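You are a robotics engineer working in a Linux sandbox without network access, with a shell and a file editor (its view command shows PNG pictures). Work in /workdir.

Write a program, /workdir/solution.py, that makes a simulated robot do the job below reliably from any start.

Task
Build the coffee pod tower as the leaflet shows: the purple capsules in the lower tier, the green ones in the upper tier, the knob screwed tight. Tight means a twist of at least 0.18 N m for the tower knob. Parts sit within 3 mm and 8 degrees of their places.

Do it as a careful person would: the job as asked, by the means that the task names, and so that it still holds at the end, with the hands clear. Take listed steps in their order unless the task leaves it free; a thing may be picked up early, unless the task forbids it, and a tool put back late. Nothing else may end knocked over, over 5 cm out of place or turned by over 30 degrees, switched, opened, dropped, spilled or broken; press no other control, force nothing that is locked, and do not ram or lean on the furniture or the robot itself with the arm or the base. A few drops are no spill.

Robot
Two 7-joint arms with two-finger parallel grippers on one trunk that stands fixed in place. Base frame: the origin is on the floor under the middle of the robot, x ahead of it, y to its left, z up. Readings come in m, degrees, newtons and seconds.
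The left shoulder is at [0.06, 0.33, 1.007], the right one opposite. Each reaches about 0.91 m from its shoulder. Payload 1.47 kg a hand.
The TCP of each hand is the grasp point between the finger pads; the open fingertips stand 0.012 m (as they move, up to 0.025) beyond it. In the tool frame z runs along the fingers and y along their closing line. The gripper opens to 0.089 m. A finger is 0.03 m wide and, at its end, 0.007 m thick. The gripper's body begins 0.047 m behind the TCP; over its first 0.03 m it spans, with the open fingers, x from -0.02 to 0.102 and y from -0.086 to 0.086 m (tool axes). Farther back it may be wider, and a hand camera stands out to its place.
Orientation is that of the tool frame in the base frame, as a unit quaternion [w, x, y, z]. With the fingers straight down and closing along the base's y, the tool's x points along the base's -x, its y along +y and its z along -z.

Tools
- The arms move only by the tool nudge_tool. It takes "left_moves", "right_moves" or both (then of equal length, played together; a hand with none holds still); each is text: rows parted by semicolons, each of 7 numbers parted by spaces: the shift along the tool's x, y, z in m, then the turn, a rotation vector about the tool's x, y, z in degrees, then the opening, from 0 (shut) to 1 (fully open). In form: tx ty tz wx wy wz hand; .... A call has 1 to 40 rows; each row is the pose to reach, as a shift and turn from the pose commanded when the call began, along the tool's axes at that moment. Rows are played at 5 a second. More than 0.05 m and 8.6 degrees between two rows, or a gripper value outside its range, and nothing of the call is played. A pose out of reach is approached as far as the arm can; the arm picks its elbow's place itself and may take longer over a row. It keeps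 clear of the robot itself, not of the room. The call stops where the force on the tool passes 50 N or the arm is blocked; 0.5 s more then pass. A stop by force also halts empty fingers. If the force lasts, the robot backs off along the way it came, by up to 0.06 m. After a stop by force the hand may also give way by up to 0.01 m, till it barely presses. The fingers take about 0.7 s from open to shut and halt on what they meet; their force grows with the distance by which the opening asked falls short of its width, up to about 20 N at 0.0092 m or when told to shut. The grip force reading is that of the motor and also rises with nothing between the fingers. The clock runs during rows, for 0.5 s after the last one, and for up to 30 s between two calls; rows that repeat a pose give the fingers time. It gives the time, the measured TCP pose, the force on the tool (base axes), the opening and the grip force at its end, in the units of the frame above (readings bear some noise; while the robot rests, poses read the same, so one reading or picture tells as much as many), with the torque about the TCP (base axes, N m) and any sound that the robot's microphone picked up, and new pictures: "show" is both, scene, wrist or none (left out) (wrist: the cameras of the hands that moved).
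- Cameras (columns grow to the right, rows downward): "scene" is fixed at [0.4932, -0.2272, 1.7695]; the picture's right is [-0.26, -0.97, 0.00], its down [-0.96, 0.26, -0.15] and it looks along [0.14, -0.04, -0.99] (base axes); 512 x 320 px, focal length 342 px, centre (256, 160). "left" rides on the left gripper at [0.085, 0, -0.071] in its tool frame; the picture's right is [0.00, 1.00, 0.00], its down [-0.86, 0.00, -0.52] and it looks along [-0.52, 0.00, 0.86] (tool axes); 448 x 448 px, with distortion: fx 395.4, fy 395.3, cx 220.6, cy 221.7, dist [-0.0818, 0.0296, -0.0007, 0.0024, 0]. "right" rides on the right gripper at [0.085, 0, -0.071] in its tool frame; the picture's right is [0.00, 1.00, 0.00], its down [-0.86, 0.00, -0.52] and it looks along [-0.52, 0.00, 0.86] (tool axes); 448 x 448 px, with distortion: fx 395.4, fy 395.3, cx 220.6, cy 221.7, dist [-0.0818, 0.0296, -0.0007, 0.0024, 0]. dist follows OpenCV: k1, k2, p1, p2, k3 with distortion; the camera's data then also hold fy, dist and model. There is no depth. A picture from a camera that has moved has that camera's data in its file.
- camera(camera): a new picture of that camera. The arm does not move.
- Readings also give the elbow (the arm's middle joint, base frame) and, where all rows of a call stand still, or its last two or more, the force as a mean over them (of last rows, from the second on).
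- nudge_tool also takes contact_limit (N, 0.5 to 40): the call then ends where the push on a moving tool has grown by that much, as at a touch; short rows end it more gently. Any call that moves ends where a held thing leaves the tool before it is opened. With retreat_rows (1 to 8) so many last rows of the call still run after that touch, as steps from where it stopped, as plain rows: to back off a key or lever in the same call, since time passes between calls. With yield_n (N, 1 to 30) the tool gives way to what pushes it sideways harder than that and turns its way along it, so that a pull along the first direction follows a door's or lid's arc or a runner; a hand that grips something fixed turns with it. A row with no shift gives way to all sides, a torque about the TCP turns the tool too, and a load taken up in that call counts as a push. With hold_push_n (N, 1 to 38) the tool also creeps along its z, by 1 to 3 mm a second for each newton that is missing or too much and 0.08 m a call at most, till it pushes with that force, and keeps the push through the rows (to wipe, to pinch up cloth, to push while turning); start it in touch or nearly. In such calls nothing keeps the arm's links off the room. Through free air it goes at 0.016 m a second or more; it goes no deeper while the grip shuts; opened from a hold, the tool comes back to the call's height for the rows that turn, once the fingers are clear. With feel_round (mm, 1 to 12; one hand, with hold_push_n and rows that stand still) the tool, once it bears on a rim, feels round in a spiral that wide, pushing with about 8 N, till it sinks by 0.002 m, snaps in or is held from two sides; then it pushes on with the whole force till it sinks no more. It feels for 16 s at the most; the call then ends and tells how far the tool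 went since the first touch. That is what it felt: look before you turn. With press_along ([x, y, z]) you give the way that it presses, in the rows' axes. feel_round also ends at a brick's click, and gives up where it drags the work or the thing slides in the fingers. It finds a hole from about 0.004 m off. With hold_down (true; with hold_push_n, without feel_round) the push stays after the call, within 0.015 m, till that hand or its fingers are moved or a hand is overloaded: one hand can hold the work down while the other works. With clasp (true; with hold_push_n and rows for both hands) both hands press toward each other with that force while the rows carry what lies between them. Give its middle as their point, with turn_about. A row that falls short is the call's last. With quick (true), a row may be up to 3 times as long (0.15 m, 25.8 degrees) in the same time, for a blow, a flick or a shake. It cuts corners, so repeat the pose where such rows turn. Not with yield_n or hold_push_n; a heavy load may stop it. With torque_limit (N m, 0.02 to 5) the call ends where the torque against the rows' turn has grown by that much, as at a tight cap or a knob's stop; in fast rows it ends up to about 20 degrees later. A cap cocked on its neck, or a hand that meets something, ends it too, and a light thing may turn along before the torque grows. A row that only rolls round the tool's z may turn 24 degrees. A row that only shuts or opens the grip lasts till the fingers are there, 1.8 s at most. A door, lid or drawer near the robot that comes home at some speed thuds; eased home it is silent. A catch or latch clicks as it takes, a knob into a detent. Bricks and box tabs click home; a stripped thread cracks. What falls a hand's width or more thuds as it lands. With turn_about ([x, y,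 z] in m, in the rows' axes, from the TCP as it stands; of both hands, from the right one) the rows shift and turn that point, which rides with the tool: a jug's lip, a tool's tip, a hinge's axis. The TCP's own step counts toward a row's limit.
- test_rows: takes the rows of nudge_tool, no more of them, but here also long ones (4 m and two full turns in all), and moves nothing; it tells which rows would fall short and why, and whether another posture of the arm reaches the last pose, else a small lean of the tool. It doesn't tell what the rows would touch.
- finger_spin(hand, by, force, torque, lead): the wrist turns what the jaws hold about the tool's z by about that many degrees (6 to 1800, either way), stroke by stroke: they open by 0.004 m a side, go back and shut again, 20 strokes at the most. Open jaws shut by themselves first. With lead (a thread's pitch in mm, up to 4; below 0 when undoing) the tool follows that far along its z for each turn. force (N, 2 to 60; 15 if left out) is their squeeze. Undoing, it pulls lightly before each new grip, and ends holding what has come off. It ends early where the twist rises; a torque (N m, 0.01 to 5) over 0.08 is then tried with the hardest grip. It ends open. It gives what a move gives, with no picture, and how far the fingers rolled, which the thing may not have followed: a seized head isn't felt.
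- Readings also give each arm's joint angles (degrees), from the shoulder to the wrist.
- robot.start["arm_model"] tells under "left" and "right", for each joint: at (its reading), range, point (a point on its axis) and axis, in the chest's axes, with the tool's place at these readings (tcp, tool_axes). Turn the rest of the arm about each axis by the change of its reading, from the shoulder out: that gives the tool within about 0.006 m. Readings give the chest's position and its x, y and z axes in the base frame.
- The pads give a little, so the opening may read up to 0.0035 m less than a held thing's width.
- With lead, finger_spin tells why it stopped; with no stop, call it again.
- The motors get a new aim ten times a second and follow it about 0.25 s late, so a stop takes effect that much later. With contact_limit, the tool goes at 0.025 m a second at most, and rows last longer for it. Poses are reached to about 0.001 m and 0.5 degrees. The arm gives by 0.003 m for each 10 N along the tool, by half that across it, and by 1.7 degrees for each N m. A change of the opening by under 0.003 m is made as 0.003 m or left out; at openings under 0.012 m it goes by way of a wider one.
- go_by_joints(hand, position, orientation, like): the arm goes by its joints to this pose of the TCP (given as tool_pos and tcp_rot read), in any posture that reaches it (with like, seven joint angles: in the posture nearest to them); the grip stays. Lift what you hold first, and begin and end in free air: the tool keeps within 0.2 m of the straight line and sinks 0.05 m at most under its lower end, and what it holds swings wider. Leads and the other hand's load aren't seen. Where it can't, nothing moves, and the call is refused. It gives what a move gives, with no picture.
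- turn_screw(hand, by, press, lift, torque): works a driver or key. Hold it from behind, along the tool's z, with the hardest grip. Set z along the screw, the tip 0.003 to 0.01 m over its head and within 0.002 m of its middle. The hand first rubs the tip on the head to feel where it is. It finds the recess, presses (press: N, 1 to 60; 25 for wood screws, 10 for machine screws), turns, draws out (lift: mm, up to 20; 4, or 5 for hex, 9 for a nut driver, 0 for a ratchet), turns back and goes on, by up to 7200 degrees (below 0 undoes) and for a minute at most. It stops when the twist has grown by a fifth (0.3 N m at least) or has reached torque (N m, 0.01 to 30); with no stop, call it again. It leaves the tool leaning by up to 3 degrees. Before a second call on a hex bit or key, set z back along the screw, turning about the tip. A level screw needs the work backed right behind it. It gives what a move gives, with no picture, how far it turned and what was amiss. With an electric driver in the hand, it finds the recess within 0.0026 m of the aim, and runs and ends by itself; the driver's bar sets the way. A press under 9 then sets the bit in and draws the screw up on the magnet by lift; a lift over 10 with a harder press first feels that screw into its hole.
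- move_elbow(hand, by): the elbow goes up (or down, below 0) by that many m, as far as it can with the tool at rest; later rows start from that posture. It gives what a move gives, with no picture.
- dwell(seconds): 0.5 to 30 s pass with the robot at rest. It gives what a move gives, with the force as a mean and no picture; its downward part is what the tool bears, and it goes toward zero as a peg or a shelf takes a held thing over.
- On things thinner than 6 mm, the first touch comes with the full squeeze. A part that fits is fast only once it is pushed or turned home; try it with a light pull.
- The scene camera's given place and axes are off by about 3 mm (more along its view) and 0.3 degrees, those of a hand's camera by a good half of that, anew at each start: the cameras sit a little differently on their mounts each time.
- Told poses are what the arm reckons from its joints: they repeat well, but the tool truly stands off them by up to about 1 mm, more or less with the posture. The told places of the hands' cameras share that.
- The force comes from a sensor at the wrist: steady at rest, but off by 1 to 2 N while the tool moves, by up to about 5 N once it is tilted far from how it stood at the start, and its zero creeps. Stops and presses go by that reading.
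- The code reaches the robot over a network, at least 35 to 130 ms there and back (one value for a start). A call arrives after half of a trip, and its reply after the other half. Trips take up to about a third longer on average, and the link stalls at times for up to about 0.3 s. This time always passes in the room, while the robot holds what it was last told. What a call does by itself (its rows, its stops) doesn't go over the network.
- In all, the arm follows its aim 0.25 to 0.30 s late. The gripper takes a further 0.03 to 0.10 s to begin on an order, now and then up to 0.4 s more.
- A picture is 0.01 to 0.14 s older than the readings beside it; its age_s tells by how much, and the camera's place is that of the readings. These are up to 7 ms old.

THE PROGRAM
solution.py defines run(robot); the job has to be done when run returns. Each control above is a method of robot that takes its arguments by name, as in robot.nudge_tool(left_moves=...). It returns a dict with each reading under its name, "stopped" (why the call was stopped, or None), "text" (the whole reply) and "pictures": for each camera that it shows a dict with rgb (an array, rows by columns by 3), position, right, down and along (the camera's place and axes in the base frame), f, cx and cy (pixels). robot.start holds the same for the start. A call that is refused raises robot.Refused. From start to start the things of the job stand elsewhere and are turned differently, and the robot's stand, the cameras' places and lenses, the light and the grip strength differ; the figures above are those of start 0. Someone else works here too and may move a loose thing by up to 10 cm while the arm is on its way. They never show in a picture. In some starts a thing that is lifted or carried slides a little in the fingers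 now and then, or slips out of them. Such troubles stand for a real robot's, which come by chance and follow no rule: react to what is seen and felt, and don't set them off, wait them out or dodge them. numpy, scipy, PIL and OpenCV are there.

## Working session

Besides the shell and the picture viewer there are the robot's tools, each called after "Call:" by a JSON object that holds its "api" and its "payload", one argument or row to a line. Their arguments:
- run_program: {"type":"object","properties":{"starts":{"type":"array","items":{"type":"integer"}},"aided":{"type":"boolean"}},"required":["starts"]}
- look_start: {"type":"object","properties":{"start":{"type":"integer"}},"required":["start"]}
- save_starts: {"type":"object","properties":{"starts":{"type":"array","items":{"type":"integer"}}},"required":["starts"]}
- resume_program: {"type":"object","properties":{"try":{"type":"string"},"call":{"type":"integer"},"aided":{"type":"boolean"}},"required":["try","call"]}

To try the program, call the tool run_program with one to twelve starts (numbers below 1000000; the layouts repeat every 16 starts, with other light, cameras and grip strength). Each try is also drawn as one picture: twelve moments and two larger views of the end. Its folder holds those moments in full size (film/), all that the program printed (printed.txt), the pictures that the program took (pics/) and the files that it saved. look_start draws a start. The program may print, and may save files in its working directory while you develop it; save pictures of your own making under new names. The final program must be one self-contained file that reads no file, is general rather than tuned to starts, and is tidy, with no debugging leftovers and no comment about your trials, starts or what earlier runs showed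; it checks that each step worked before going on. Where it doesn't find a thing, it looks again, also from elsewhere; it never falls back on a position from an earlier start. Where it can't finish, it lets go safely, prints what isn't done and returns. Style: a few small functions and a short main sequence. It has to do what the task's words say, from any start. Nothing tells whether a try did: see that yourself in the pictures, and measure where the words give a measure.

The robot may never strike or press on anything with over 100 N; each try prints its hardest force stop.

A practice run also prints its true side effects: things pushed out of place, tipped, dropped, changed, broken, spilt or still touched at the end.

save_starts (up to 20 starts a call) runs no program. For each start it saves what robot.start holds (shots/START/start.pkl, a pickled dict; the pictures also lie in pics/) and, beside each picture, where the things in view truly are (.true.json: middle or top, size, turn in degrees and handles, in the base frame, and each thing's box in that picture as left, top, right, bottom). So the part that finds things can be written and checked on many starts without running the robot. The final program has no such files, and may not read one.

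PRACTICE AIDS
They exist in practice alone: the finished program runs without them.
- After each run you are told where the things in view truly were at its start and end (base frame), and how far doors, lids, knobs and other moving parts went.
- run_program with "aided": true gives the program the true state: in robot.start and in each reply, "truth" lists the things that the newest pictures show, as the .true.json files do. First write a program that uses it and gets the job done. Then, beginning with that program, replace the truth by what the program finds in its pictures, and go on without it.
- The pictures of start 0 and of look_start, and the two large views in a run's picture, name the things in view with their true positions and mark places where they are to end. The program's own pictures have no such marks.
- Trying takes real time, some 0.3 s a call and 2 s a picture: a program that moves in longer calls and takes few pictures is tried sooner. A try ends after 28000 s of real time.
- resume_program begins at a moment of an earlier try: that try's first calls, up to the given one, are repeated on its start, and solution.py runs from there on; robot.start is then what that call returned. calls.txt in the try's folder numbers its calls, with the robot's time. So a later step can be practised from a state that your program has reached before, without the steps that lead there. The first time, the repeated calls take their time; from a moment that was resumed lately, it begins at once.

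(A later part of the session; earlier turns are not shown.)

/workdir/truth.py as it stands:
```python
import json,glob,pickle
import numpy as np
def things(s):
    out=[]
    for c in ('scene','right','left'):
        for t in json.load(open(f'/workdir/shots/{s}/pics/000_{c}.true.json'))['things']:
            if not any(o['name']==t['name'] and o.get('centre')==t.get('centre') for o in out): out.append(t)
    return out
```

Call:
{"api": "run_program", "payload": {
  "starts": [100,101,102,103,104,105,106,107,108,109,110,111]
}}

```text
start 100: the program ran to its end; ended at 631 s after 333 calls; force stops 0; side effects: none; picture: runs/029_start100/film.png
truly, at the start (base frame, m): pod tower base middle [0.693, -0.181, 0.799], turned 11.0 degrees; pod tier middle [0.609, 0.006, 0.755], turned 6.0 degrees; purple coffee capsule middle [0.481, 0.105, 0.762], turned -90.0 degrees; purple coffee capsule middle [0.481, -0.297, 0.762], turned 75.0 degrees; purple coffee capsule middle [0.454, -0.191, 0.762], turned 56.0 degrees; purple coffee capsule middle [0.514, -0.41, 0.762], turned 14.0 degrees; pod tier middle [0.662, -0.364, 0.755], turned -114.0 degrees; green coffee capsule middle [0.345, -0.239, 0.762], turned -102.0 degrees; green coffee capsule middle [0.372, 0.062, 0.762], turned 120.0 degrees; green coffee capsule middle [0.358, -0.128, 0.762], turned -122.0 degrees; green coffee capsule middle [0.37, -0.385, 0.762], turned 70.0 degrees; spacer sleeve middle [0.453, -0.388, 0.756], turned -90.0 degrees; tower knob middle [0.423, -0.043, 0.755], turned -39.0 degrees; label middle [0.561, 0.165, 0.815], turned -90.0 degrees
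truly, at the end (base frame, m): pod tower base middle [0.692, -0.183, 0.798], turned -1.0 degrees; pod tier middle [0.692, -0.183, 0.831], turned -1.0 degrees; purple coffee capsule middle [0.73, -0.148, 0.779], turned -89.0 degrees; purple coffee capsule middle [0.653, -0.218, 0.779], turned 57.0 degrees; purple coffee capsule middle [0.657, -0.144, 0.779], turned 41.0 degrees; purple coffee capsule middle [0.726, -0.221, 0.779], turned 22.0 degrees; pod tier middle [0.692, -0.183, 0.769], turned -93.0 degrees; green coffee capsule middle [0.655, -0.145, 0.841], turned -1.0 degrees; green coffee capsule middle [0.727, -0.22, 0.841], turned 104.0 degrees; green coffee capsule middle [0.729, -0.146, 0.841], turned 116.0 degrees; green coffee capsule middle [0.653, -0.218, 0.841], turned 95.0 degrees; tower knob middle [0.692, -0.183, 0.867], turned 40.0 degrees; mailer right front ear middle [0.403, 0.365, 0.741], turned to -0.0 degrees (shut 90.0, open 0.0); mailer right outer wall middle [0.503, 0.357, 0.741], turned to 0.0 degrees (shut 90.0, open 0.0); mailer right wall top middle [0.503, 0.319, 0.741], turned to 0.0 degrees (shut 90.0, open 0.0); mailer right inner wall middle [0.503, 0.282, 0.741], turned to 0.0 degrees (shut 90.0, open 0.0)
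truly, parts that move: mailer right front ear turns from 90 (shut) to 0 (open) degrees: -0 at the start, -0 to -0 on the way, -0 at the end; mailer right outer wall turns from 90 (shut) to 0 (open) degrees: 0 at the start, 0 to 0 on the way, 0 at the end; mailer right wall top turns from 90 (shut) to 0 (open) degrees: 0 at the start, 0 to 0 on the way, 0 at the end; mailer right inner wall turns from 90 (shut) to 0 (open) degrees: 0 at the start, 0 to 0 on the way, 0 at the end
The tower is built and its knob is tight.

start 101: the program ran to its end; ended at 904 s after 497 calls; force stops 0; side effects: none; picture: runs/029_start101/film.png
truly, at the start (base frame, m): pod tower base middle [0.542, -0.203, 0.799], turned -103.0 degrees; pod tier middle [0.593, -0.007, 0.755], turned -117.0 degrees; purple coffee capsule middle [0.351, 0.033, 0.762], turned -90.0 degrees; purple coffee capsule middle [0.4, -0.38, 0.762], turned 99.0 degrees; purple coffee capsule middle [0.35, -0.093, 0.762], turned 87.0 degrees; purple coffee capsule middle [0.321, -0.406, 0.762], turned 96.0 degrees; pod tier middle [0.601, -0.379, 0.755], turned 104.0 degrees; green coffee capsule middle [0.433, -0.056, 0.762], turned 18.0 degrees; green coffee capsule middle [0.368, 0.132, 0.762], turned 73.0 degrees; green coffee capsule middle [0.374, -0.257, 0.762], turned 90.0 degrees; green coffee capsule middle [0.379, -0.178, 0.762], turned 117.0 degrees; spacer sleeve middle [0.319, -0.244, 0.756], turned -113.0 degrees; tower knob middle [0.654, -0.197, 0.755], turned 144.0 degrees; label middle [0.511, 0.165, 0.815], turned -90.0 degrees; label feeder middle [0.546, 0.165, 0.777], turned -90.0 degrees
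truly, at the end (base frame, m): pod tower base middle [0.542, -0.203, 0.798], turned -105.0 degrees; pod tier middle [0.542, -0.203, 0.831], turned -106.0 degrees; purple coffee capsule middle [0.567, -0.25, 0.779], turned -36.0 degrees; purple coffee capsule middle [0.518, -0.157, 0.779], turned 143.0 degrees; pod tier middle [0.542, -0.203, 0.769], turned 73.0 degrees; green coffee capsule middle [0.567, -0.248, 0.841], turned -24.0 degrees; green coffee capsule middle [0.588, -0.177, 0.841], turned 61.0 degrees; green coffee capsule middle [0.495, -0.228, 0.841], turned 83.0 degrees; green coffee capsule middle [0.516, -0.158, 0.841], turned 140.0 degrees; spacer sleeve middle [0.542, -0.203, 0.8], turned -106.0 degrees; tower knob middle [0.542, -0.203, 0.867], turned -70.0 degrees; mailer right inner wall middle [0.453, 0.282, 0.741], turned to 0.0 degrees (shut 90.0, open 0.0); label middle [0.511, 0.165, 0.815], turned -90.0 degrees; label feeder middle [0.546, 0.165, 0.777], turned -90.0 degrees; mailer right lid wing middle [0.655, 0.377, 0.741], turned to 0.0 degrees (shut 90.0, open 0.0)
truly, parts that move: mailer right inner wall turns from 90 (shut) to 0 (open) degrees: 0 at the start, 0 to 0 on the way, 0 at the end; mailer right outer wall turns from 90 (shut) to 0 (open) degrees: 0 at the start, 0 to 0 on the way, 0 at the end; mailer right wall top turns from 90 (shut) to 0 (open) degrees: 0 at the start, 0 to 0 on the way, 0 at the end; mailer right front ear turns from 90 (shut) to 0 (open) degrees: -0 at the start, -0 to -0 on the way, -0 at the end; mailer right lid wing turns from 90 (shut) to 0 (open) degrees: 0 at the start, 0 to 0 on the way, 0 at the end
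Held up: the purple capsule is no longer where it was.
Held up: stopped in row 10 (right hand): the held thing left the tool; the commanded pose is now the measured one.
The tower is built and its knob is tight.

start 102: the program ran to its end; ended at 712 s after 372 calls; force stops 0; side effects: none; picture: runs/029_start102/film.png
truly, at the start (base frame, m): pod tower base middle [0.721, -0.188, 0.799], turned -92.0 degrees; pod tier middle [0.792, -0.03, 0.755], turned -94.0 degrees; purple coffee capsule middle [0.561, -0.067, 0.762], turned 180.0 degrees; purple coffee capsule middle [0.493, -0.255, 0.762], turned -164.0 degrees; purple coffee capsule middle [0.569, 0.071, 0.762], turned 6.0 degrees; purple coffee capsule middle [0.506, -0.343, 0.762], turned -116.0 degrees; pod tier middle [0.777, -0.341, 0.755], turned -73.0 degrees; green coffee capsule middle [0.594, -0.412, 0.762], turned 76.0 degrees; green coffee capsule middle [0.826, -0.145, 0.762], turned 169.0 degrees; green coffee capsule middle [0.59, -0.282, 0.762], turned -65.0 degrees; green coffee capsule middle [0.634, -0.055, 0.762], turned 89.0 degrees; spacer sleeve middle [0.792, 0.117, 0.756], turned -44.0 degrees; tower knob middle [0.481, -0.097, 0.755], turned 63.0 degrees; mailer front wall middle [0.502, 0.495, 0.741], turned to 0.0 degrees (shut 90.0, open 0.0); mailer right front ear middle [0.503, 0.365, 0.741], turned to -0.0 degrees (shut 90.0, open 0.0); mailer left front ear middle [0.503, 0.625, 0.741], turned to -0.0 degrees (shut 90.0, open 0.0)
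truly, at the end (base frame, m): pod tower base middle [0.719, -0.189, 0.798], turned -91.0 degrees; pod tier middle [0.719, -0.188, 0.831], turned -90.0 degrees; purple coffee capsule middle [0.756, -0.152, 0.779], turned -166.0 degrees; purple coffee capsule middle [0.682, -0.152, 0.779], turned -163.0 degrees; purple coffee capsule middle [0.756, -0.226, 0.779], turned 32.0 degrees; purple coffee capsule middle [0.683, -0.225, 0.779], turned -90.0 degrees; pod tier middle [0.719, -0.189, 0.769], turned -91.0 degrees; green coffee capsule middle [0.756, -0.226, 0.841], turned 120.0 degrees; green coffee capsule middle [0.756, -0.152, 0.841], turned -144.0 degrees; green coffee capsule middle [0.682, -0.224, 0.841], turned -21.0 degrees; green coffee capsule middle [0.681, -0.151, 0.841], turned 90.0 degrees; spacer sleeve middle [0.72, -0.188, 0.8], turned -1.0 degrees; tower knob middle [0.719, -0.189, 0.867], turned -141.0 degrees; mailer right front ear middle [0.503, 0.365, 0.741], turned to -0.0 degrees (shut 90.0, open 0.0); mailer front wall middle [0.502, 0.495, 0.741], turned to 0.0 degrees (shut 90.0, open 0.0); mailer right outer wall middle [0.603, 0.357, 0.741], turned to 0.0 degrees (shut 90.0, open 0.0)
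truly, parts that move: mailer front wall turns from 90 (shut) to 0 (open) degrees: 0 at the start, 0 to 0 on the way, 0 at the end; mailer right front ear turns from 90 (shut) to 0 (open) degrees: -0 at the start, -0 to -0 on the way, -0 at the end; mailer left front ear turns from 90 (shut) to 0 (open) degrees: -0 at the start, -0 to -0 on the way, -0 at the end; mailer right outer wall turns from 90 (shut) to 0 (open) degrees: 0 at the start, 0 to 0 on the way, 0 at the end; mailer right inner wall turns from 90 (shut) to 0 (open) degrees: 0 at the start, 0 to 0 on the way, 0 at the end; mailer right wall top turns from 90 (shut) to 0 (open) degrees: 0 at the start, 0 to 0 on the way, 0 at the end
The tower is built and its knob is tight.

start 103: the program ran to its end; ended at 1145 s after 648 calls; force stops 0; side effects: none; picture: runs/029_start103/film.png
truly, at the start (base frame, m): pod tower base middle [0.628, -0.295, 0.799], turned 86.0 degrees; pod tier middle [0.616, -0.09, 0.755], turned -85.0 degrees; purple coffee capsule middle [0.392, -0.164, 0.762], turned 114.0 degrees; purple coffee capsule middle [0.368, -0.259, 0.762], turned 7.0 degrees; purple coffee capsule middle [0.345, -0.498, 0.762], turned -90.0 degrees; purple coffee capsule middle [0.385, -0.41, 0.762], turned -121.0 degrees; pod tier middle [0.634, -0.437, 0.755], turned -86.0 degrees; green coffee capsule middle [0.463, -0.288, 0.762], turned -175.0 degrees; green coffee capsule middle [0.49, -0.134, 0.762], turned 15.0 degrees; green coffee capsule middle [0.485, -0.534, 0.762], turned 52.0 degrees; green coffee capsule middle [0.376, -0.007, 0.762], turned 90.0 degrees; spacer sleeve middle [0.529, -0.299, 0.756], turned -96.0 degrees; tower knob middle [0.631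, -0.539, 0.755], turned -23.0 degrees; label middle [0.511, 0.065, 0.815], turned -90.0 degrees; label feeder middle [0.546, 0.065, 0.777], turned -90.0 degrees; mailer right inner wall middle [0.453, 0.182, 0.741], turned to 0.0 degrees (shut 90.0, open 0.0)
truly, at the end (base frame, m): pod tower base middle [0.628, -0.295, 0.798], turned 86.0 degrees; pod tier middle [0.628, -0.294, 0.831], turned -91.0 degrees; purple coffee capsule middle [0.59, -0.33, 0.779], turned 105.0 degrees; purple coffee capsule middle [0.665, -0.258, 0.779], turned 49.0 degrees; purple coffee capsule middle [0.664, -0.331, 0.779], turned -10.0 degrees; pod tier middle [0.628, -0.294, 0.769], turned -91.0 degrees; green coffee capsule middle [0.665, -0.257, 0.841], turned -180.0 degrees; green coffee capsule middle [0.591, -0.256, 0.841], turned -10.0 degrees; green coffee capsule middle [0.664, -0.331, 0.841], turned 49.0 degrees; green coffee capsule middle [0.59, -0.33, 0.841], turned 139.0 degrees; spacer sleeve middle [0.628, -0.294, 0.8], turned -94.0 degrees; tower knob middle [0.631, -0.539, 0.755], turned -23.0 degrees; mailer front wall middle [0.352, 0.395, 0.741], turned to 0.0 degrees (shut 90.0, open 0.0); mailer middle [0.453, 0.395, 0.741], turned -90.0 degrees; mailer back wall middle [0.554, 0.395, 0.741], turned to -0.0 degrees (shut 90.0, open 0.0); mailer right front ear middle [0.353, 0.265, 0.741], turned to -0.0 degrees (shut 90.0, open 0.0)
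truly, parts that move: mailer right inner wall turns from 90 (shut) to 0 (open) degrees: 0 at the start, 0 to 0 on the way, 0 at the end; mailer back wall turns from 90 (shut) to 0 (open) degrees: -0 at the start, -0 to -0 on the way, -0 at the end; mailer right outer wall turns from 90 (shut) to 0 (open) degrees: 0 at the start, 0 to 0 on the way, 0 at the end; mailer right front ear turns from 90 (shut) to 0 (open) degrees: -0 at the start, -0 to -0 on the way, -0 at the end; mailer front wall turns from 90 (shut) to 0 (open) degrees: 0 at the start, 0 to 0 on the way, 0 at the end
Held up: stopped in row 5 (right hand): the held thing left the tool; the commanded pose is now the measured one.
Held up: no green capsule is to be seen.
Held up: neither hand can take the knob.
Held up: neither hand can take the knob.
Held up: the knob is no longer where it was.
Held up: neither hand can take the knob.
Held up: neither hand can take the knob.
Held up: the knob is no longer where it was.
Held up: neither hand can take the knob.
Held up: neither hand can take the knob.
Not done: placing part 12 (knob), tightening the knob.

start 104: the program ran to its end; ended at 660 s after 364 calls; force stops 0; side effects: none; picture: runs/029_start104/film.png
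truly, at the start (base frame, m): pod tower base middle [0.615, -0.2, 0.799], turned 110.0 degrees; pod tier middle [0.612, -0.019, 0.755], turned -2.0 degrees; purple coffee capsule middle [0.419, 0.109, 0.762], turned 139.0 degrees; purple coffee capsule middle [0.323, -0.263, 0.762], turned -8.0 degrees; purple coffee capsule middle [0.445, -0.046, 0.762], turned 103.0 degrees; purple coffee capsule middle [0.476, -0.316, 0.762], turned -92.0 degrees; pod tier middle [0.646, -0.364, 0.755], turned 81.0 degrees; green coffee capsule middle [0.504, -0.42, 0.762], turned -138.0 degrees; green coffee capsule middle [0.319, -0.096, 0.762], turned -41.0 degrees; green coffee capsule middle [0.4, -0.363, 0.762], turned -100.0 degrees; green coffee capsule middle [0.321, -0.36, 0.762], turned 144.0 degrees; spacer sleeve middle [0.476, -0.147, 0.756], turned 91.0 degrees; tower knob middle [0.405, -0.182, 0.755], turned 90.0 degrees; label middle [0.51, 0.165, 0.815], turned -90.0 degrees; label feeder middle [0.546, 0.165, 0.777], turned -90.0 degrees
truly, at the end (base frame, m): pod tower base middle [0.615, -0.199, 0.798], turned 110.0 degrees; pod tier middle [0.615, -0.199, 0.831], turned 20.0 degrees; purple coffee capsule middle [0.636, -0.152, 0.779], turned 163.0 degrees; purple coffee capsule middle [0.662, -0.221, 0.779], turned -32.0 degrees; purple coffee capsule middle [0.567, -0.177, 0.779], turned 100.0 degrees; purple coffee capsule middle [0.594, -0.246, 0.779], turned -118.0 degrees; pod tier middle [0.615, -0.199, 0.769], turned 110.0 degrees; green coffee capsule middle [0.636, -0.152, 0.841], turned -144.0 degrees; green coffee capsule middle [0.592, -0.246, 0.841], turned 36.0 degrees; green coffee capsule middle [0.567, -0.177, 0.841], turned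 -107.0 degrees; green coffee capsule middle [0.661, -0.221, 0.841], turned 111.0 degrees; spacer sleeve middle [0.615, -0.199, 0.8], turned 110.0 degrees; tower knob middle [0.615, -0.199, 0.867], turned -130.0 degrees; mailer right outer wall middle [0.453, 0.357, 0.741], turned to 0.0 degrees (shut 90.0, open 0.0); mailer middle [0.453, 0.495, 0.741], turned -90.0 degrees; mailer right wall top middle [0.453, 0.319, 0.741], turned to 0.0 degrees (shut 90.0, open 0.0)
truly, parts that move: mailer right inner wall turns from 90 (shut) to 0 (open) degrees: 0 at the start, 0 to 0 on the way, 0 at the end; mailer back wall turns from 90 (shut) to 0 (open) degrees: -0 at the start, -0 to -0 on the way, -0 at the end; mailer right outer wall turns from 90 (shut) to 0 (open) degrees: 0 at the start, 0 to 0 on the way, 0 at the end; mailer right wall top turns from 90 (shut) to 0 (open) degrees: 0 at the start, 0 to 0 on the way, 0 at the end; mailer right front ear turns from 90 (shut) to 0 (open) degrees: -0 at the start, -0 to -0 on the way, -0 at the end; mailer front wall turns from 90 (shut) to 0 (open) degrees: 0 at the start, 0 to 0 on the way, 0 at the end
Held up: the purple capsule is no longer where it was.
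The tower is built and its knob is tight.

start 105: the program ran to its end; ended at 706 s after 371 calls; force stops 0; side effects: none; picture: runs/029_start105/film.png
truly, at the start (base frame, m): pod tower base middle [0.644, -0.183, 0.799], turned -90.0 degrees; pod tier middle [0.68, -0.017, 0.755], turned 44.0 degrees; purple coffee capsule middle [0.434, -0.038, 0.762], turned -73.0 degrees; purple coffee capsule middle [0.469, -0.34, 0.762], turned -136.0 degrees; purple coffee capsule middle [0.62, -0.306, 0.762], turned -96.0 degrees; purple coffee capsule middle [0.793, -0.182, 0.762], turned -1.0 degrees; pod tier middle [0.736, -0.367, 0.755], turned -102.0 degrees; green coffee capsule middle [0.428, -0.256, 0.762], turned -95.0 degrees; green coffee capsule middle [0.524, 0.069, 0.762], turned 28.0 degrees; green coffee capsule middle [0.589, -0.39, 0.762], turned 160.0 degrees; green coffee capsule middle [0.51, -0.189, 0.762], turned -13.0 degrees; spacer sleeve middle [0.411, 0.037, 0.756], turned 173.0 degrees; tower knob middle [0.506, -0.119, 0.755], turned -103.0 degrees; label middle [0.61, 0.165, 0.815], turned -90.0 degrees; label feeder middle [0.646, 0.165, 0.777], turned -90.0 degrees; mailer right inner wall middle [0.553, 0.282, 0.741], turned to 0.0 degrees (shut 90.0, open 0.0)
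truly, at the end (base frame, m): pod tower base middle [0.642, -0.184, 0.798], turned -90.0 degrees; pod tier middle [0.642, -0.184, 0.769], turned 0.0 degrees; purple coffee capsule middle [0.679, -0.221, 0.779], turned -13.0 degrees; purple coffee capsule middle [0.605, -0.146, 0.779], turned -41.0 degrees; green coffee capsule middle [0.679, -0.147, 0.841], turned 49.0 degrees; green coffee capsule middle [0.605, -0.148, 0.841], turned 55.0 degrees; spacer sleeve middle [0.642, -0.184, 0.8], turned 178.0 degrees; tower knob middle [0.642, -0.184, 0.867], turned -122.0 degrees; mailer right outer wall middle [0.553, 0.357, 0.741], turned to 0.0 degrees (shut 90.0, open 0.0); mailer right wall top middle [0.553, 0.319, 0.741], turned to 0.0 degrees (shut 90.0, open 0.0); mailer right inner wall middle [0.553, 0.282, 0.741], turned to 0.0 degrees (shut 90.0, open 0.0); label middle [0.61, 0.165, 0.815], turned -90.0 degrees; mailer right back ear middle [0.653, 0.365, 0.741], turned to 0.0 degrees (shut 90.0, open 0.0)
truly, parts that move: mailer right inner wall turns from 90 (shut) to 0 (open) degrees: 0 at the start, 0 to 0 on the way, 0 at the end; mailer right outer wall turns from 90 (shut) to 0 (open) degrees: 0 at the start, 0 to 0 on the way, 0 at the end; mailer right wall top turns from 90 (shut) to 0 (open) degrees: 0 at the start, 0 to 0 on the way, 0 at the end; mailer right front ear turns from 90 (shut) to 0 (open) degrees: -0 at the start, -0 to -0 on the way, -0 at the end; mailer right back ear turns from 90 (shut) to 0 (open) degrees: 0 at the start, 0 to 0 on the way, 0 at the end
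Held up: the hand met something on its way to the purple capsule.
The tower is built and its knob is tight.

start 106: the program ran to its end; ended at 723 s after 412 calls; force stops 0; side effects: none; picture: runs/029_start106/film.png
truly, at the start (base frame, m): pod tower base middle [0.529, -0.21, 0.799], turned 9.0 degrees; pod tier middle [0.679, -0.039, 0.755], turned -168.0 degrees; purple coffee capsule middle [0.545, -0.03, 0.762], turned -27.0 degrees; purple coffee capsule middle [0.53, -0.345, 0.762], turned -43.0 degrees; purple coffee capsule middle [0.439, -0.019, 0.762], turned -169.0 degrees; purple coffee capsule middle [0.396, -0.464, 0.762], turned -130.0 degrees; pod tier middle [0.673, -0.428, 0.755], turned 46.0 degrees; green coffee capsule middle [0.385, -0.302, 0.762], turned -52.0 degrees; green coffee capsule middle [0.408, -0.15, 0.762], turned -86.0 degrees; green coffee capsule middle [0.477, -0.438, 0.762], turned -6.0 degrees; green coffee capsule middle [0.442, 0.062, 0.762], turned 131.0 degrees; spacer sleeve middle [0.375, 0.051, 0.756], turned -83.0 degrees; tower knob middle [0.458, -0.318, 0.755], turned -94.0 degrees; label middle [0.56, 0.115, 0.815], turned -90.0 degrees; label feeder middle [0.596, 0.115, 0.777], turned -90.0 degrees; mailer right inner wall middle [0.503, 0.232, 0.741], turned to 0.0 degrees (shut 90.0, open 0.0)
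truly, at the end (base frame, m): pod tower base middle [0.528, -0.207, 0.798], turned 1.0 degrees; pod tier middle [0.529, -0.207, 0.769], turned 179.0 degrees; purple coffee capsule middle [0.493, -0.169, 0.779], turned -82.0 degrees; purple coffee capsule middle [0.566, -0.171, 0.779], turned -65.0 degrees; purple coffee capsule middle [0.492, -0.244, 0.779], turned 177.0 degrees; pod tier middle [0.528, -0.207, 0.831], turned 1.0 degrees; green coffee capsule middle [0.491, -0.171, 0.841], turned -62.0 degrees; green coffee capsule middle [0.565, -0.17, 0.841], turned -146.0 degrees; green coffee capsule middle [0.493, -0.244, 0.841], turned -19.0 degrees; green coffee capsule middle [0.567, -0.244, 0.841], turned 124.0 degrees; spacer sleeve middle [0.528, -0.207, 0.8], turned -91.0 degrees; tower knob middle [0.528, -0.207, 0.867], turned -177.0 degrees; mailer front wall middle [0.402, 0.445, 0.741], turned to 0.0 degrees (shut 90.0, open 0.0); mailer right front ear middle [0.403, 0.315, 0.741], turned to -0.0 degrees (shut 90.0, open 0.0); mailer middle [0.503, 0.445, 0.741], turned -90.0 degrees; mailer right outer wall middle [0.503, 0.307, 0.741], turned to 0.0 degrees (shut 90.0, open 0.0)
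truly, parts that move: mailer right inner wall turns from 90 (shut) to 0 (open) degrees: 0 at the start, 0 to 0 on the way, 0 at the end; mailer front wall turns from 90 (shut) to 0 (open) degrees: 0 at the start, 0 to 0 on the way, 0 at the end; mailer right front ear turns from 90 (shut) to 0 (open) degrees: -0 at the start, -0 to -0 on the way, -0 at the end; mailer right outer wall turns from 90 (shut) to 0 (open) degrees: 0 at the start, 0 to 0 on the way, 0 at the end
Held up: the purple capsule is no longer where it was.
The tower is built and its knob is tight.

start 107: the program ran to its end; ended at 812 s after 443 calls; force stops 0; side effects: none; picture: runs/029_start107/film.png
truly, at the start (base frame, m): pod tower base middle [0.622, -0.208, 0.799], turned -122.0 degrees; pod tier middle [0.636, -0.035, 0.755], turned -167.0 degrees; purple coffee capsule middle [0.424, -0.062, 0.762], turned 179.0 degrees; purple coffee capsule middle [0.783, -0.266, 0.762], turned -166.0 degrees; purple coffee capsule middle [0.508, -0.038, 0.762], turned -57.0 degrees; purple coffee capsule middle [0.411, -0.151, 0.762], turned 101.0 degrees; pod tier middle [0.731, -0.387, 0.755], turned -83.0 degrees; green coffee capsule middle [0.488, -0.163, 0.762], turned -163.0 degrees; green coffee capsule middle [0.759, -0.087, 0.762], turned -132.0 degrees; green coffee capsule middle [0.615, -0.351, 0.762], turned -84.0 degrees; green coffee capsule middle [0.455, 0.057, 0.762], turned 164.0 degrees; spacer sleeve middle [0.508, -0.364, 0.756], turned 79.0 degrees; tower knob middle [0.444, -0.321, 0.755], turned 154.0 degrees; label middle [0.61, 0.165, 0.815], turned -90.0 degrees; label feeder middle [0.646, 0.165, 0.777], turned -90.0 degrees;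 mailer right inner wall middle [0.553, 0.282, 0.741], turned to 0.0 degrees (shut 90.0, open 0.0)
truly, at the end (base frame, m): pod tower base middle [0.622, -0.208, 0.798], turned -122.0 degrees; pod tier middle [0.622, -0.208, 0.769], turned 148.0 degrees; purple coffee capsule middle [0.636, -0.259, 0.779], turned -134.0 degrees; purple coffee capsule middle [0.672, -0.196, 0.779], turned 128.0 degrees; purple coffee capsule middle [0.61, -0.157, 0.779], turned -6.0 degrees; purple coffee capsule middle [0.572, -0.22, 0.779], turned 130.0 degrees; pod tier middle [0.623, -0.207, 0.831], turned -122.0 degrees; green coffee capsule middle [0.673, -0.195, 0.841], turned -119.0 degrees; green coffee capsule middle [0.572, -0.219, 0.841], turned -130.0 degrees; green coffee capsule middle [0.611, -0.157, 0.841], turned -5.0 degrees; green coffee capsule middle [0.634, -0.259, 0.841], turned 166.0 degrees; tower knob middle [0.622, -0.208, 0.867], turned -167.0 degrees; mailer right front ear middle [0.453, 0.365, 0.741], turned to -0.0 degrees (shut 90.0, open 0.0); mailer front wall middle [0.452, 0.495, 0.741], turned to 0.0 degrees (shut 90.0, open 0.0); mailer right outer wall middle [0.553, 0.357, 0.741], turned to 0.0 degrees (shut 90.0, open 0.0); mailer middle [0.553, 0.495, 0.741], turned -90.0 degrees
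truly, parts that move: mailer right inner wall turns from 90 (shut) to 0 (open) degrees: 0 at the start, 0 to 0 on the way, 0 at the end; mailer right outer wall turns from 90 (shut) to 0 (open) degrees: 0 at the start, 0 to 0 on the way, 0 at the end; mailer right wall top turns from 90 (shut) to 0 (open) degrees: 0 at the start, 0 to 0 on the way, 0 at the end; mailer right front ear turns from 90 (shut) to 0 (open) degrees: -0 at the start, -0 to -0 on the way, -0 at the end; mailer front wall turns from 90 (shut) to 0 (open) degrees: 0 at the start, 0 to 0 on the way, 0 at the end
Held up: the tier is no longer where it was.
Held up: the knob does not get tight.
The tower is built and its knob is tight.

start 108: the program ran to its end; ended at 667 s after 344 calls; force stops 0; side effects: none; picture: runs/029_start108/film.png
truly, at the start (base frame, m): pod tower base middle [0.566, -0.246, 0.799], turned -88.0 degrees; pod tier middle [0.704, -0.071, 0.755], turned -11.0 degrees; purple coffee capsule middle [0.532, -0.017, 0.762], turned 4.0 degrees; purple coffee capsule middle [0.45, -0.146, 0.762], turned 59.0 degrees; purple coffee capsule middle [0.347, -0.255, 0.762], turned -84.0 degrees; purple coffee capsule middle [0.543, -0.365, 0.762], turned 71.0 degrees; pod tier middle [0.696, -0.384, 0.755], turned -89.0 degrees; green coffee capsule middle [0.451, -0.371, 0.762], turned -26.0 degrees; green coffee capsule middle [0.744, -0.203, 0.762], turned 132.0 degrees; green coffee capsule middle [0.527, -0.468, 0.762], turned 178.0 degrees; green coffee capsule middle [0.4, 0.064, 0.762], turned 19.0 degrees; spacer sleeve middle [0.372, -0.127, 0.756], turned 135.0 degrees; tower knob middle [0.398, -0.447, 0.755], turned 35.0 degrees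; label middle [0.561, 0.115, 0.815], turned -90.0 degrees; label feeder middle [0.596, 0.115, 0.777], turned -90.0 degrees; mailer right inner wall middle [0.503, 0.232, 0.741], turned to 0.0 degrees (shut 90.0, open 0.0)
truly, at the end (base frame, m): pod tower base middle [0.567, -0.244, 0.798], turned -91.0 degrees; pod tier middle [0.567, -0.244, 0.831], turned -2.0 degrees; purple coffee capsule middle [0.602, -0.284, 0.779], turned 34.0 degrees; purple coffee capsule middle [0.532, -0.205, 0.779], turned 27.0 degrees; purple coffee capsule middle [0.605, -0.209, 0.779], turned 68.0 degrees; pod tier middle [0.567, -0.244, 0.769], turned -94.0 degrees; green coffee capsule middle [0.532, -0.205, 0.841], turned -34.0 degrees; green coffee capsule middle [0.53, -0.279, 0.841], turned 162.0 degrees; green coffee capsule middle [0.603, -0.282, 0.841], turned 106.0 degrees; green coffee capsule middle [0.605, -0.208, 0.841], turned 0.0 degrees; spacer sleeve middle [0.567, -0.244, 0.8], turned 176.0 degrees; tower knob middle [0.567, -0.244, 0.867], turned -149.0 degrees; mailer front wall middle [0.402, 0.445, 0.741], turned to 0.0 degrees (shut 90.0, open 0.0); mailer right front ear middle [0.403, 0.315, 0.741], turned to -0.0 degrees (shut 90.0, open 0.0); mailer middle [0.503, 0.445, 0.741], turned -90.0 degrees; mailer right outer wall middle [0.503, 0.307, 0.741], turned to 0.0 degrees (shut 90.0, open 0.0)
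truly, parts that move: mailer right inner wall turns from 90 (shut) to 0 (open) degrees: 0 at the start, 0 to 0 on the way, 0 at the end; mailer front wall turns from 90 (shut) to 0 (open) degrees: 0 at the start, 0 to 0 on the way, 0 at the end; mailer right front ear turns from 90 (shut) to 0 (open) degrees: -0 at the start, -0 to -0 on the way, -0 at the end; mailer right outer wall turns from 90 (shut) to 0 (open) degrees: 0 at the start, 0 to 0 on the way, 0 at the end
The tower is built and its knob is tight.

start 109: the program ran to its end; ended at 705 s after 375 calls; force stops 0; side effects: none; picture: runs/029_start109/film.png
truly, at the start (base frame, m): pod tower base middle [0.608, -0.149, 0.799], turned -94.0 degrees; pod tier middle [0.649, 0.006, 0.755], turned -1.0 degrees; purple coffee capsule middle [0.39, -0.147, 0.762], turned 67.0 degrees; purple coffee capsule middle [0.494, -0.165, 0.762], turned 69.0 degrees; purple coffee capsule middle [0.478, -0.086, 0.762], turned -5.0 degrees; purple coffee capsule middle [0.368, -0.384, 0.762], turned -146.0 degrees; pod tier middle [0.682, -0.349, 0.755], turned 48.0 degrees; green coffee capsule middle [0.479, -0.291, 0.762], turned -92.0 degrees; green coffee capsule middle [0.465, 0.076, 0.762], turned 99.0 degrees; green coffee capsule middle [0.518, -0.41, 0.762], turned -106.0 degrees; green coffee capsule middle [0.72, -0.143, 0.762], turned 84.0 degrees; spacer sleeve middle [0.548, 0.035, 0.756], turned -33.0 degrees; tower knob middle [0.474, -0.006, 0.755], turned -93.0 degrees; label middle [0.561, 0.165, 0.815], turned -90.0 degrees; label feeder middle [0.596, 0.165, 0.777], turned -90.0 degrees
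truly, at the end (base frame, m): pod tower base middle [0.603, -0.149, 0.798], turned -98.0 degrees; pod tier middle [0.603, -0.148, 0.769], turned -7.0 degrees; purple coffee capsule middle [0.572, -0.107, 0.779], turned 59.0 degrees; purple coffee capsule middle [0.644, -0.117, 0.779], turned 63.0 degrees; purple coffee capsule middle [0.563, -0.18, 0.779], turned 44.0 degrees; pod tier middle [0.603, -0.148, 0.831], turned -6.0 degrees; green coffee capsule middle [0.563, -0.18, 0.841], turned 100.0 degrees; green coffee capsule middle [0.643, -0.116, 0.841], turned 99.0 degrees; spacer sleeve middle [0.603, -0.148, 0.8], turned -8.0 degrees; tower knob middle [0.603, -0.149, 0.867], turned -144.0 degrees; mailer right inner wall middle [0.503, 0.282, 0.741], turned to 0.0 degrees (shut 90.0, open 0.0); label middle [0.561, 0.165, 0.815], turned -90.0 degrees; label feeder middle [0.596, 0.165, 0.777], turned -90.0 degrees
truly, parts that move: mailer right inner wall turns from 90 (shut) to 0 (open) degrees: 0 at the start, 0 to 0 on the way, 0 at the end; mailer right front ear turns from 90 (shut) to 0 (open) degrees: -0 at the start, -0 to -0 on the way, -0 at the end; mailer right outer wall turns from 90 (shut) to 0 (open) degrees: 0 at the start, 0 to 0 on the way, 0 at the end; mailer right wall top turns from 90 (shut) to 0 (open) degrees: 0 at the start, 0 to 0 on the way, 0 at the end; mailer front wall turns from 90 (shut) to 0 (open) degrees: 0 at the start, 0 to 0 on the way, 0 at the end
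Held up: the purple capsule is no longer where it was.
The tower is built and its knob is tight.

start 110: the program ran to its end; ended at 782 s after 429 calls; force stops 0; side effects: none; picture: runs/029_start110/film.png
truly, at the start (base frame, m): pod tower base middle [0.653, -0.269, 0.799], turned 141.0 degrees; pod tier middle [0.665, -0.1, 0.755], turned -82.0 degrees; purple coffee capsule middle [0.437, 0.033, 0.762], turned -173.0 degrees; purple coffee capsule middle [0.461, -0.368, 0.762], turned -25.0 degrees; purple coffee capsule middle [0.527, -0.276, 0.762], turned -6.0 degrees; purple coffee capsule middle [0.442, -0.284, 0.762], turned -85.0 degrees; pod tier middle [0.636, -0.478, 0.755], turned -89.0 degrees; green coffee capsule middle [0.385, -0.461, 0.762], turned -168.0 degrees; green coffee capsule middle [0.501, -0.086, 0.762], turned -148.0 degrees; green coffee capsule middle [0.477, -0.492, 0.762], turned 3.0 degrees; green coffee capsule middle [0.465, -0.194, 0.762], turned -168.0 degrees; spacer sleeve middle [0.365, -0.287, 0.756], turned 113.0 degrees; tower knob middle [0.39, -0.075, 0.755], turned 24.0 degrees; label middle [0.56, 0.065, 0.815], turned -90.0 degrees; label feeder middle [0.596, 0.065, 0.777], turned -90.0 degrees; mailer right inner wall middle [0.503, 0.182, 0.741], turned to 0.0 degrees (shut 90.0, open 0.0)
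truly, at the end (base frame, m): pod tower base middle [0.654, -0.269, 0.798], turned 141.0 degrees; pod tier middle [0.654, -0.269, 0.769], turned -126.0 degrees; purple coffee capsule middle [0.663, -0.32, 0.779], turned -116.0 degrees; purple coffee capsule middle [0.706, -0.259, 0.779], turned -16.0 degrees; purple coffee capsule middle [0.645, -0.216, 0.779], turned -88.0 degrees; pod tier middle [0.654, -0.269, 0.831], turned -126.0 degrees; green coffee capsule middle [0.662, -0.32, 0.841], turned -172.0 degrees; green coffee capsule middle [0.646, -0.217, 0.841], turned -86.0 degrees; green coffee capsule middle [0.705, -0.26, 0.841], turned -177.0 degrees; tower knob middle [0.654, -0.269, 0.867], turned -145.0 degrees; mailer front wall middle [0.402, 0.395, 0.741], turned to 0.0 degrees (shut 90.0, open 0.0); mailer middle [0.503, 0.395, 0.741], turned -90.0 degrees; mailer right front ear middle [0.403, 0.265, 0.741], turned to -0.0 degrees (shut 90.0, open 0.0); mailer right outer wall middle [0.503, 0.257, 0.741], turned to 0.0 degrees (shut 90.0, open 0.0); mailer back wall middle [0.604, 0.395, 0.741], turned to -0.0 degrees (shut 90.0, open 0.0); mailer right wall top middle [0.503, 0.219, 0.741], turned to 0.0 degrees (shut 90.0, open 0.0)
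truly, parts that move: mailer right inner wall turns from 90 (shut) to 0 (open) degrees: 0 at the start, 0 to 0 on the way, 0 at the end; mailer front wall turns from 90 (shut) to 0 (open) degrees: 0 at the start, 0 to 0 on the way, 0 at the end; mailer right front ear turns from 90 (shut) to 0 (open) degrees: -0 at the start, -0 to -0 on the way, -0 at the end; mailer right outer wall turns from 90 (shut) to 0 (open) degrees: 0 at the start, 0 to 0 on the way, 0 at the end; mailer back wall turns from 90 (shut) to 0 (open) degrees: -0 at the start, -0 to -0 on the way, -0 at the end; mailer right wall top turns from 90 (shut) to 0 (open) degrees: 0 at the start, 0 to 0 on the way, 0 at the end
Held up: the purple capsule is no longer where it was.
Held up: there is no free place for the tier.
The tower is built and its knob is tight.

start 111: the program ran to its end; ended at 605 s after 313 calls; force stops 0; side effects: none; picture: runs/029_start111/film.png
truly, at the start (base frame, m): pod tower base middle [0.686, -0.176, 0.799], turned 76.0 degrees; pod tier middle [0.682, 0.022, 0.755], turned -87.0 degrees; purple coffee capsule middle [0.487, -0.006, 0.762], turned -90.0 degrees; purple coffee capsule middle [0.397, -0.245, 0.762], turned -112.0 degrees; purple coffee capsule middle [0.411, -0.168, 0.762], turned -178.0 degrees; purple coffee capsule middle [0.449, -0.091, 0.762], turned -12.0 degrees; pod tier middle [0.741, -0.33, 0.755], turned 8.0 degrees; green coffee capsule middle [0.43, -0.387, 0.762], turned -69.0 degrees; green coffee capsule middle [0.473, 0.062, 0.762], turned 92.0 degrees; green coffee capsule middle [0.608, -0.354, 0.762], turned 122.0 degrees; green coffee capsule middle [0.54, -0.216, 0.762], turned -80.0 degrees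; spacer sleeve middle [0.573, -0.059, 0.756], turned 154.0 degrees; tower knob middle [0.523, -0.145, 0.755], turned -105.0 degrees; label middle [0.61, 0.165, 0.815], turned -90.0 degrees
truly, at the end (base frame, m): pod tower base middle [0.687, -0.174, 0.798], turned 73.0 degrees; pod tier middle [0.687, -0.174, 0.831], turned -107.0 degrees; purple coffee capsule middle [0.639, -0.198, 0.779], turned -127.0 degrees; purple coffee capsule middle [0.733, -0.15, 0.779], turned 16.0 degrees; purple coffee capsule middle [0.71, -0.221, 0.779], turned 110.0 degrees; purple coffee capsule middle [0.663, -0.128, 0.779], turned -2.0 degrees; pod tier middle [0.687, -0.174, 0.769], turned 72.0 degrees; green coffee capsule middle [0.711, -0.219, 0.841], turned -75.0 degrees; green coffee capsule middle [0.64, -0.198, 0.841], turned 99.0 degrees; green coffee capsule middle [0.662, -0.127, 0.841], turned 110.0 degrees; green coffee capsule middle [0.732, -0.149, 0.841], turned -92.0 degrees; spacer sleeve middle [0.687, -0.174, 0.8], turned 162.0 degrees; tower knob middle [0.687, -0.174, 0.867], turned -128.0 degrees; mailer right inner wall middle [0.553, 0.282, 0.741], turned to 0.0 degrees (shut 90.0, open 0.0); label middle [0.61, 0.165, 0.815], turned -90.0 degrees
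truly, parts that move: mailer right inner wall turns from 90 (shut) to 0 (open) degrees: 0 at the start, 0 to 0 on the way, 0 at the end; mailer right outer wall turns from 90 (shut) to 0 (open) degrees: 0 at the start, 0 to 0 on the way, 0 at the end; mailer right wall top turns from 90 (shut) to 0 (open) degrees: 0 at the start, 0 to 0 on the way, 0 at the end; mailer right front ear turns from 90 (shut) to 0 (open) degrees: -0 at the start, -0 to -0 on the way, -0 at the end
The tower is built and its knob is tight.
```

View /workdir/runs/029_start103/film.png

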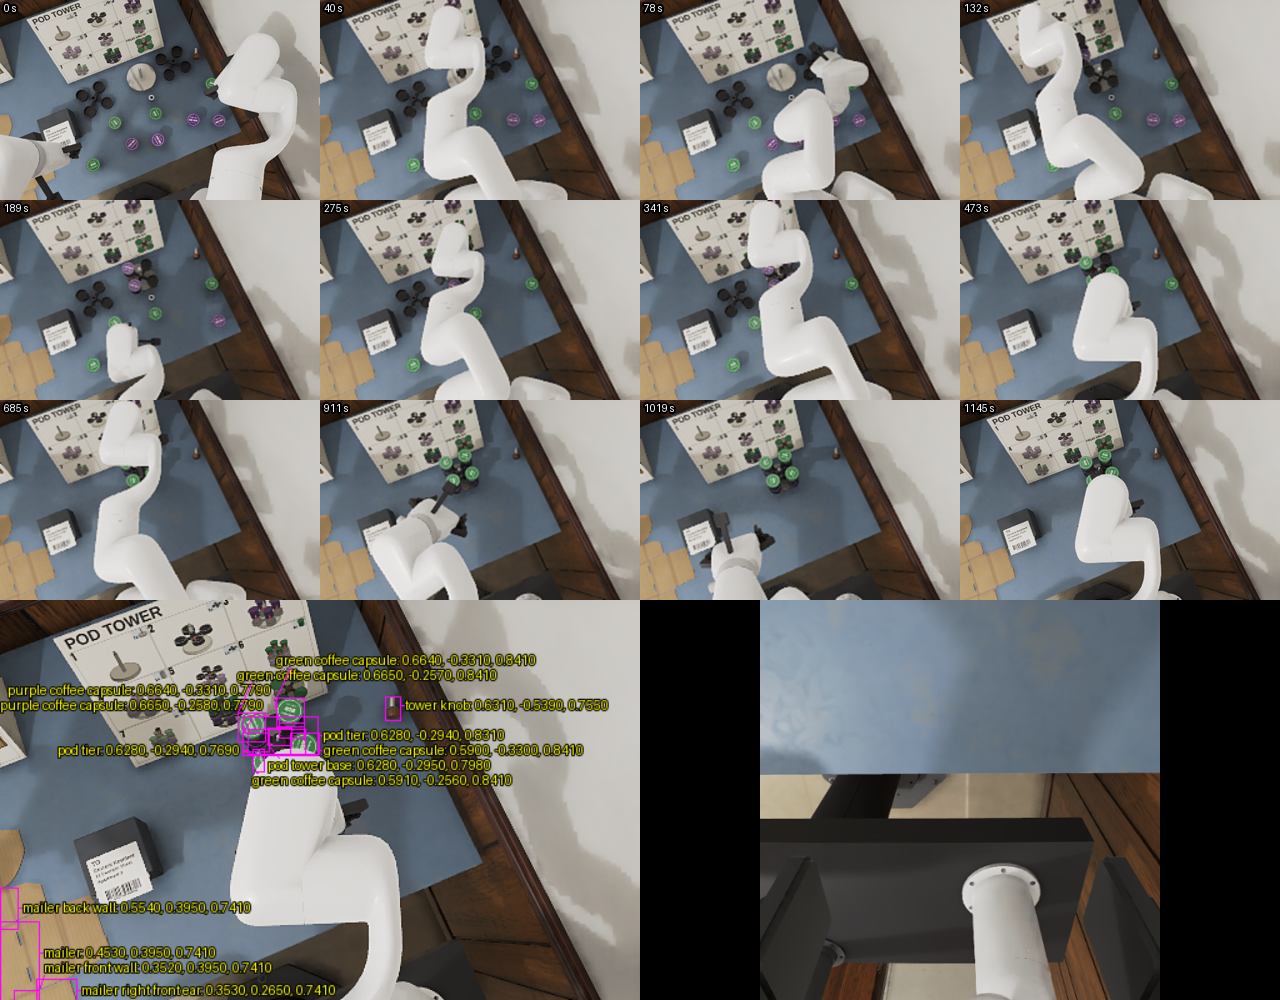

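```bash
cd /workdir && ls runs/029_start103 runs/029_start103/pics | head -30; head -c 1500 runs/029_start103/calls.txt; cat offline.py fake.py | head -120; ls runs | grep -E "start(7|23)$"
```

```text
runs/029_start103:
calls.txt
film
film.png
pics
printed.txt
solution.py

runs/029_start103/pics:
000_left.json
000_left.png
000_right.json
000_right.png
000_scene.json
000_scene.png
013_right.json
013_right.png
015_right.json
015_right.png
021_right.json
021_right.png
025_right.json
025_right.png
027_right.json
027_right.png
030_right.json
030_right.png
037_right.json
037_right.png
039_right.json
1 2.3 s move_elbow
2 3.1 s nudge_tool
3 8.0 s nudge_tool
4 9.1 s move_elbow
5 10.7 s nudge_tool
6 11.9 s move_elbow
7 16.1 s nudge_tool
8 17.2 s move_elbow
9 18.2 s nudge_tool
10 19.3 s nudge_tool
11 19.3 s camera
12 20.9 s nudge_tool
13 21.0 s camera
14 22.1 s move_elbow
15 23.5 s nudge_tool
16 24.8 s move_elbow
17 26.0 s nudge_tool
18 26.1 s camera
19 27.2 s move_elbow
20 29.0 s nudge_tool
21 29.1 s camera
22 30.9 s nudge_tool
23 30.9 s camera
24 33.0 s nudge_tool
25 33.0 s camera
26 34.6 s move_elbow
27 36.4 s nudge_tool
28 37.6 s move_elbow
29 40.4 s nudge_tool
30 41.6 s nudge_tool
31 41.7 s camera
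32 44.3 s nudge_tool
33 44.3 s camera
34 47.0 s nudge_tool
35 47.0 s camera
36 48.2 s move_elbow
37 50.8 s nudge_tool
38 50.8 s camera
39 66.0 s move_elbow
40 70.0 s nudge_tool
41 71.0 s move_elbow
42 72.5 s nudge_tool
43 72.5 s camera
44 74.6 s nudge_tool
45 77.8 s nudge_tool
46 79.0 s nudge_tool
47 81.8 s nudge_tool
48 81.9 s camera
49 83.1 s nudge_tool
50 85.3 s nudge_tool
51 87.7 s nudge_tool
52 103.9 s nudge_tool
53 105.3 s nudge_tool
54 106.3 s nudge_tool
55 107.3 s move_elbow
56 108.9 s nudge_tool
57 109.0 s camera
58 111.1 s move_elbow
59 114.3 s nudge_tool
60 115.5 s move_elbow
61 116.9 s nudge_tool
62 116.9 s camera
63 119.4 s nudge_tool
64 120.8 s nudge_tool
65 124.0 s nudge_tool
66 125.8 s nudge_tool
67 128.0 s nudge_tool
68 129.0 s move_elbow
69 131.2 s nudge_tool
70 131.2 s camera
71 132.4 s nudge_tool
72 137.6 s nudge_tool
73 139.8 s nudge_tool
74 140.8 s nudge_t# kinematic dry run of the whole job on recorded scenes, with perception stubbed
from dev import *
import time,sys,os,pickle,types
from fake import Fake
from truth import things
G=load_src(); G['log']=lambda *a:None
g=types.SimpleNamespace(**G)
def scene_of(run):
    f=f'/workdir/v/scene_{run}.pkl'
    sc=g.Scene(); sc.wall,sc.area,L=pickle.load(open(f,'rb')); K={G[n].name:G[n] for n in NAMES.values()}
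    sc.fixtures,sc.loose,tw=[[g.Thing(K[n],p,1) for n,p in l] for l in L]; sc.tower={0:tw[0]}
    return sc
def dry(run,mode):
    sc=scene_of(run); F=Fake(G,int(run.split('start')[1])%16); arms=(g.Arm(F,'right'),g.Arm(F,'left')); out=[]
    for t in sc.loose:
        if mode=='head' and t.kind in (g.KNOB,g.GREEN): t.pose=g.frame((*t.middle[:2,3],0.74+t.kind.height))@g.frame(turn=g.UP*np.random.uniform(0,360))@g.frame(turn=(0,180,0))
        if mode=='head' and t.kind in (g.PURPLE,g.SPACER): t.pose=g.frame((*t.middle[:2,3],0.74))@g.frame(turn=g.UP*np.random.uniform(0,360))@t.kind.on_side
    H=dict(G)
    def seated(a,s,n,seat): s.tower[n]=g.Thing(g.PLAN[n][0],seat)
    G.update(View=lambda arm:None,see_again=lambda a,p:True,see_in_hand=lambda a:None,see_tower=lambda v,t:t,check_seated=seated,check_grip=lambda a:None)
    def lg(*a):
        if a[0] in('  grasp','  place'):
            h=a[1]; out.append('%s(%.0f,%.0f)'%(a[0][2],h[3]-g.heading(h[:3]-arms[0].shoulder),h[4]))
        if a[0]=='  turned': F.pull=True
    G['log']=lg
    g.park(arms[1],sc); g.look_from(arms[0],sc,g.VIEWPOINTS+g.ELSEWHERE[np.random.randint(3)])
    t0=time.time()
    try:
        for n in sc.missing:
            out.append('| '+g.PLAN[n][0].name[:3]); g.add_part(arms,sc,n)
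        g.screw_tight(arms[0],sc); g.look_round(arms[0],sc,sc.tower[0],0.96); g.park(arms[0],sc)
    except g.Failed as e: out.append('FAILED '+str(e))
    G.update(H)
    Q=np.array(F.hist['right']); L=arms[0].links(Q)[1]
    print(run,'%.0fs'%(time.time()-t0),len(F.calls),'calls',sum(c[1] for c in F.calls if c[0]=='nudge'),'rows; qmin',Q.min(0).round(),'qmax',Q.max(0).round(),'elbow %.3f W %.3f'%(L[:,3,1].min()-sc.wall,L[:,4,1].min()-sc.wall),'left',len(F.hist['left']),'\n   ',' '.join(out),flush=True)
for run in sys.argv[2:]: dry(run,sys.argv[1])
# kinematic stand-in for the robot, for offline checks of the motion code
import pickle,numpy as np
from scipy.spatial.transform import Rotation
class Fake:
    def __init__(s,G,start):
        s.G=G; s.start=pickle.load(open(f'/workdir/shots/{start}/start.pkl','rb')); s.rep=dict(s.start); s.rep['stopped']=None
        s.arms={k:G['Arm'](s,k) for k in('left','right')}; s.hist={'left':[],'right':[]}; s.calls=[]
    def put(s,side,q,w=None):
        A=s.arms[side]; T=A.links(q)[0]; x,y,z,ww=Rotation.from_matrix(T[:3,:3]).as_quat()
        s.rep=dict(s.rep); s.rep.update({side+'_tool_pos':T[:3,3],side+'_tcp_rot':[ww,x,y,z],side+'_joint angles':q})
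        if w is not None: s.rep[side+'_width']=w
        A.read(s.rep); return s.rep
    def nudge_tool(s,**k):
        side='left' if 'left_moves' in k else 'right'; A=s.arms[side]; G=s.G
        rows=np.array([r.split() for r in k[side+'_moves'].split(';')],float); T=A.tool@G['frame'](rows[:,:3],rows[:,3:6])
        H=np.c_[T[:,:3,3],G['heading'](T[:,:3,1])+90,np.degrees(np.arctan2(T[:,2,0],-T[:,2,2]))]
        Q=A.predict(A.joints,np.repeat(H,2,0)); s.hist[side]+=list(Q); s.calls.append(('nudge',len(rows)))
        w=rows[-1,6]*0.089
        if len(rows)==1 and w<A.width-0.015: s.stop=A.width-0.014
        s.rep[side+'_wrist_force']=[0,0,-3*getattr(s,'pull',0)]; s.pull=False
        s.rep['stopped']=None
        if 'torque_limit' in k: s.n=getattr(s,'n',0)+1; s.rep['stopped']='torque' if s.n>9 else None
        s.rep[side+'_ft_torque']=[0,0,s.rep[side+'_ft_torque'][2]+0.04 if k.get('hold_push_n')==3 else 0]
        if w>getattr(s,'stop',0): s.stop=0
        return s.put(side,Q[-1],max(w,s.stop))
    def move_elbow(s,hand,by):
        A=s.arms[hand]; Q=A.predict(A.joints,[A.hand]*12,True); s.hist[hand]+=list(Q); s.calls.append(('elbow',by)); return s.put(hand,Q[-1])
010_start7
012_start7
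013_start7
025_start7
027_start23
028_start23
```

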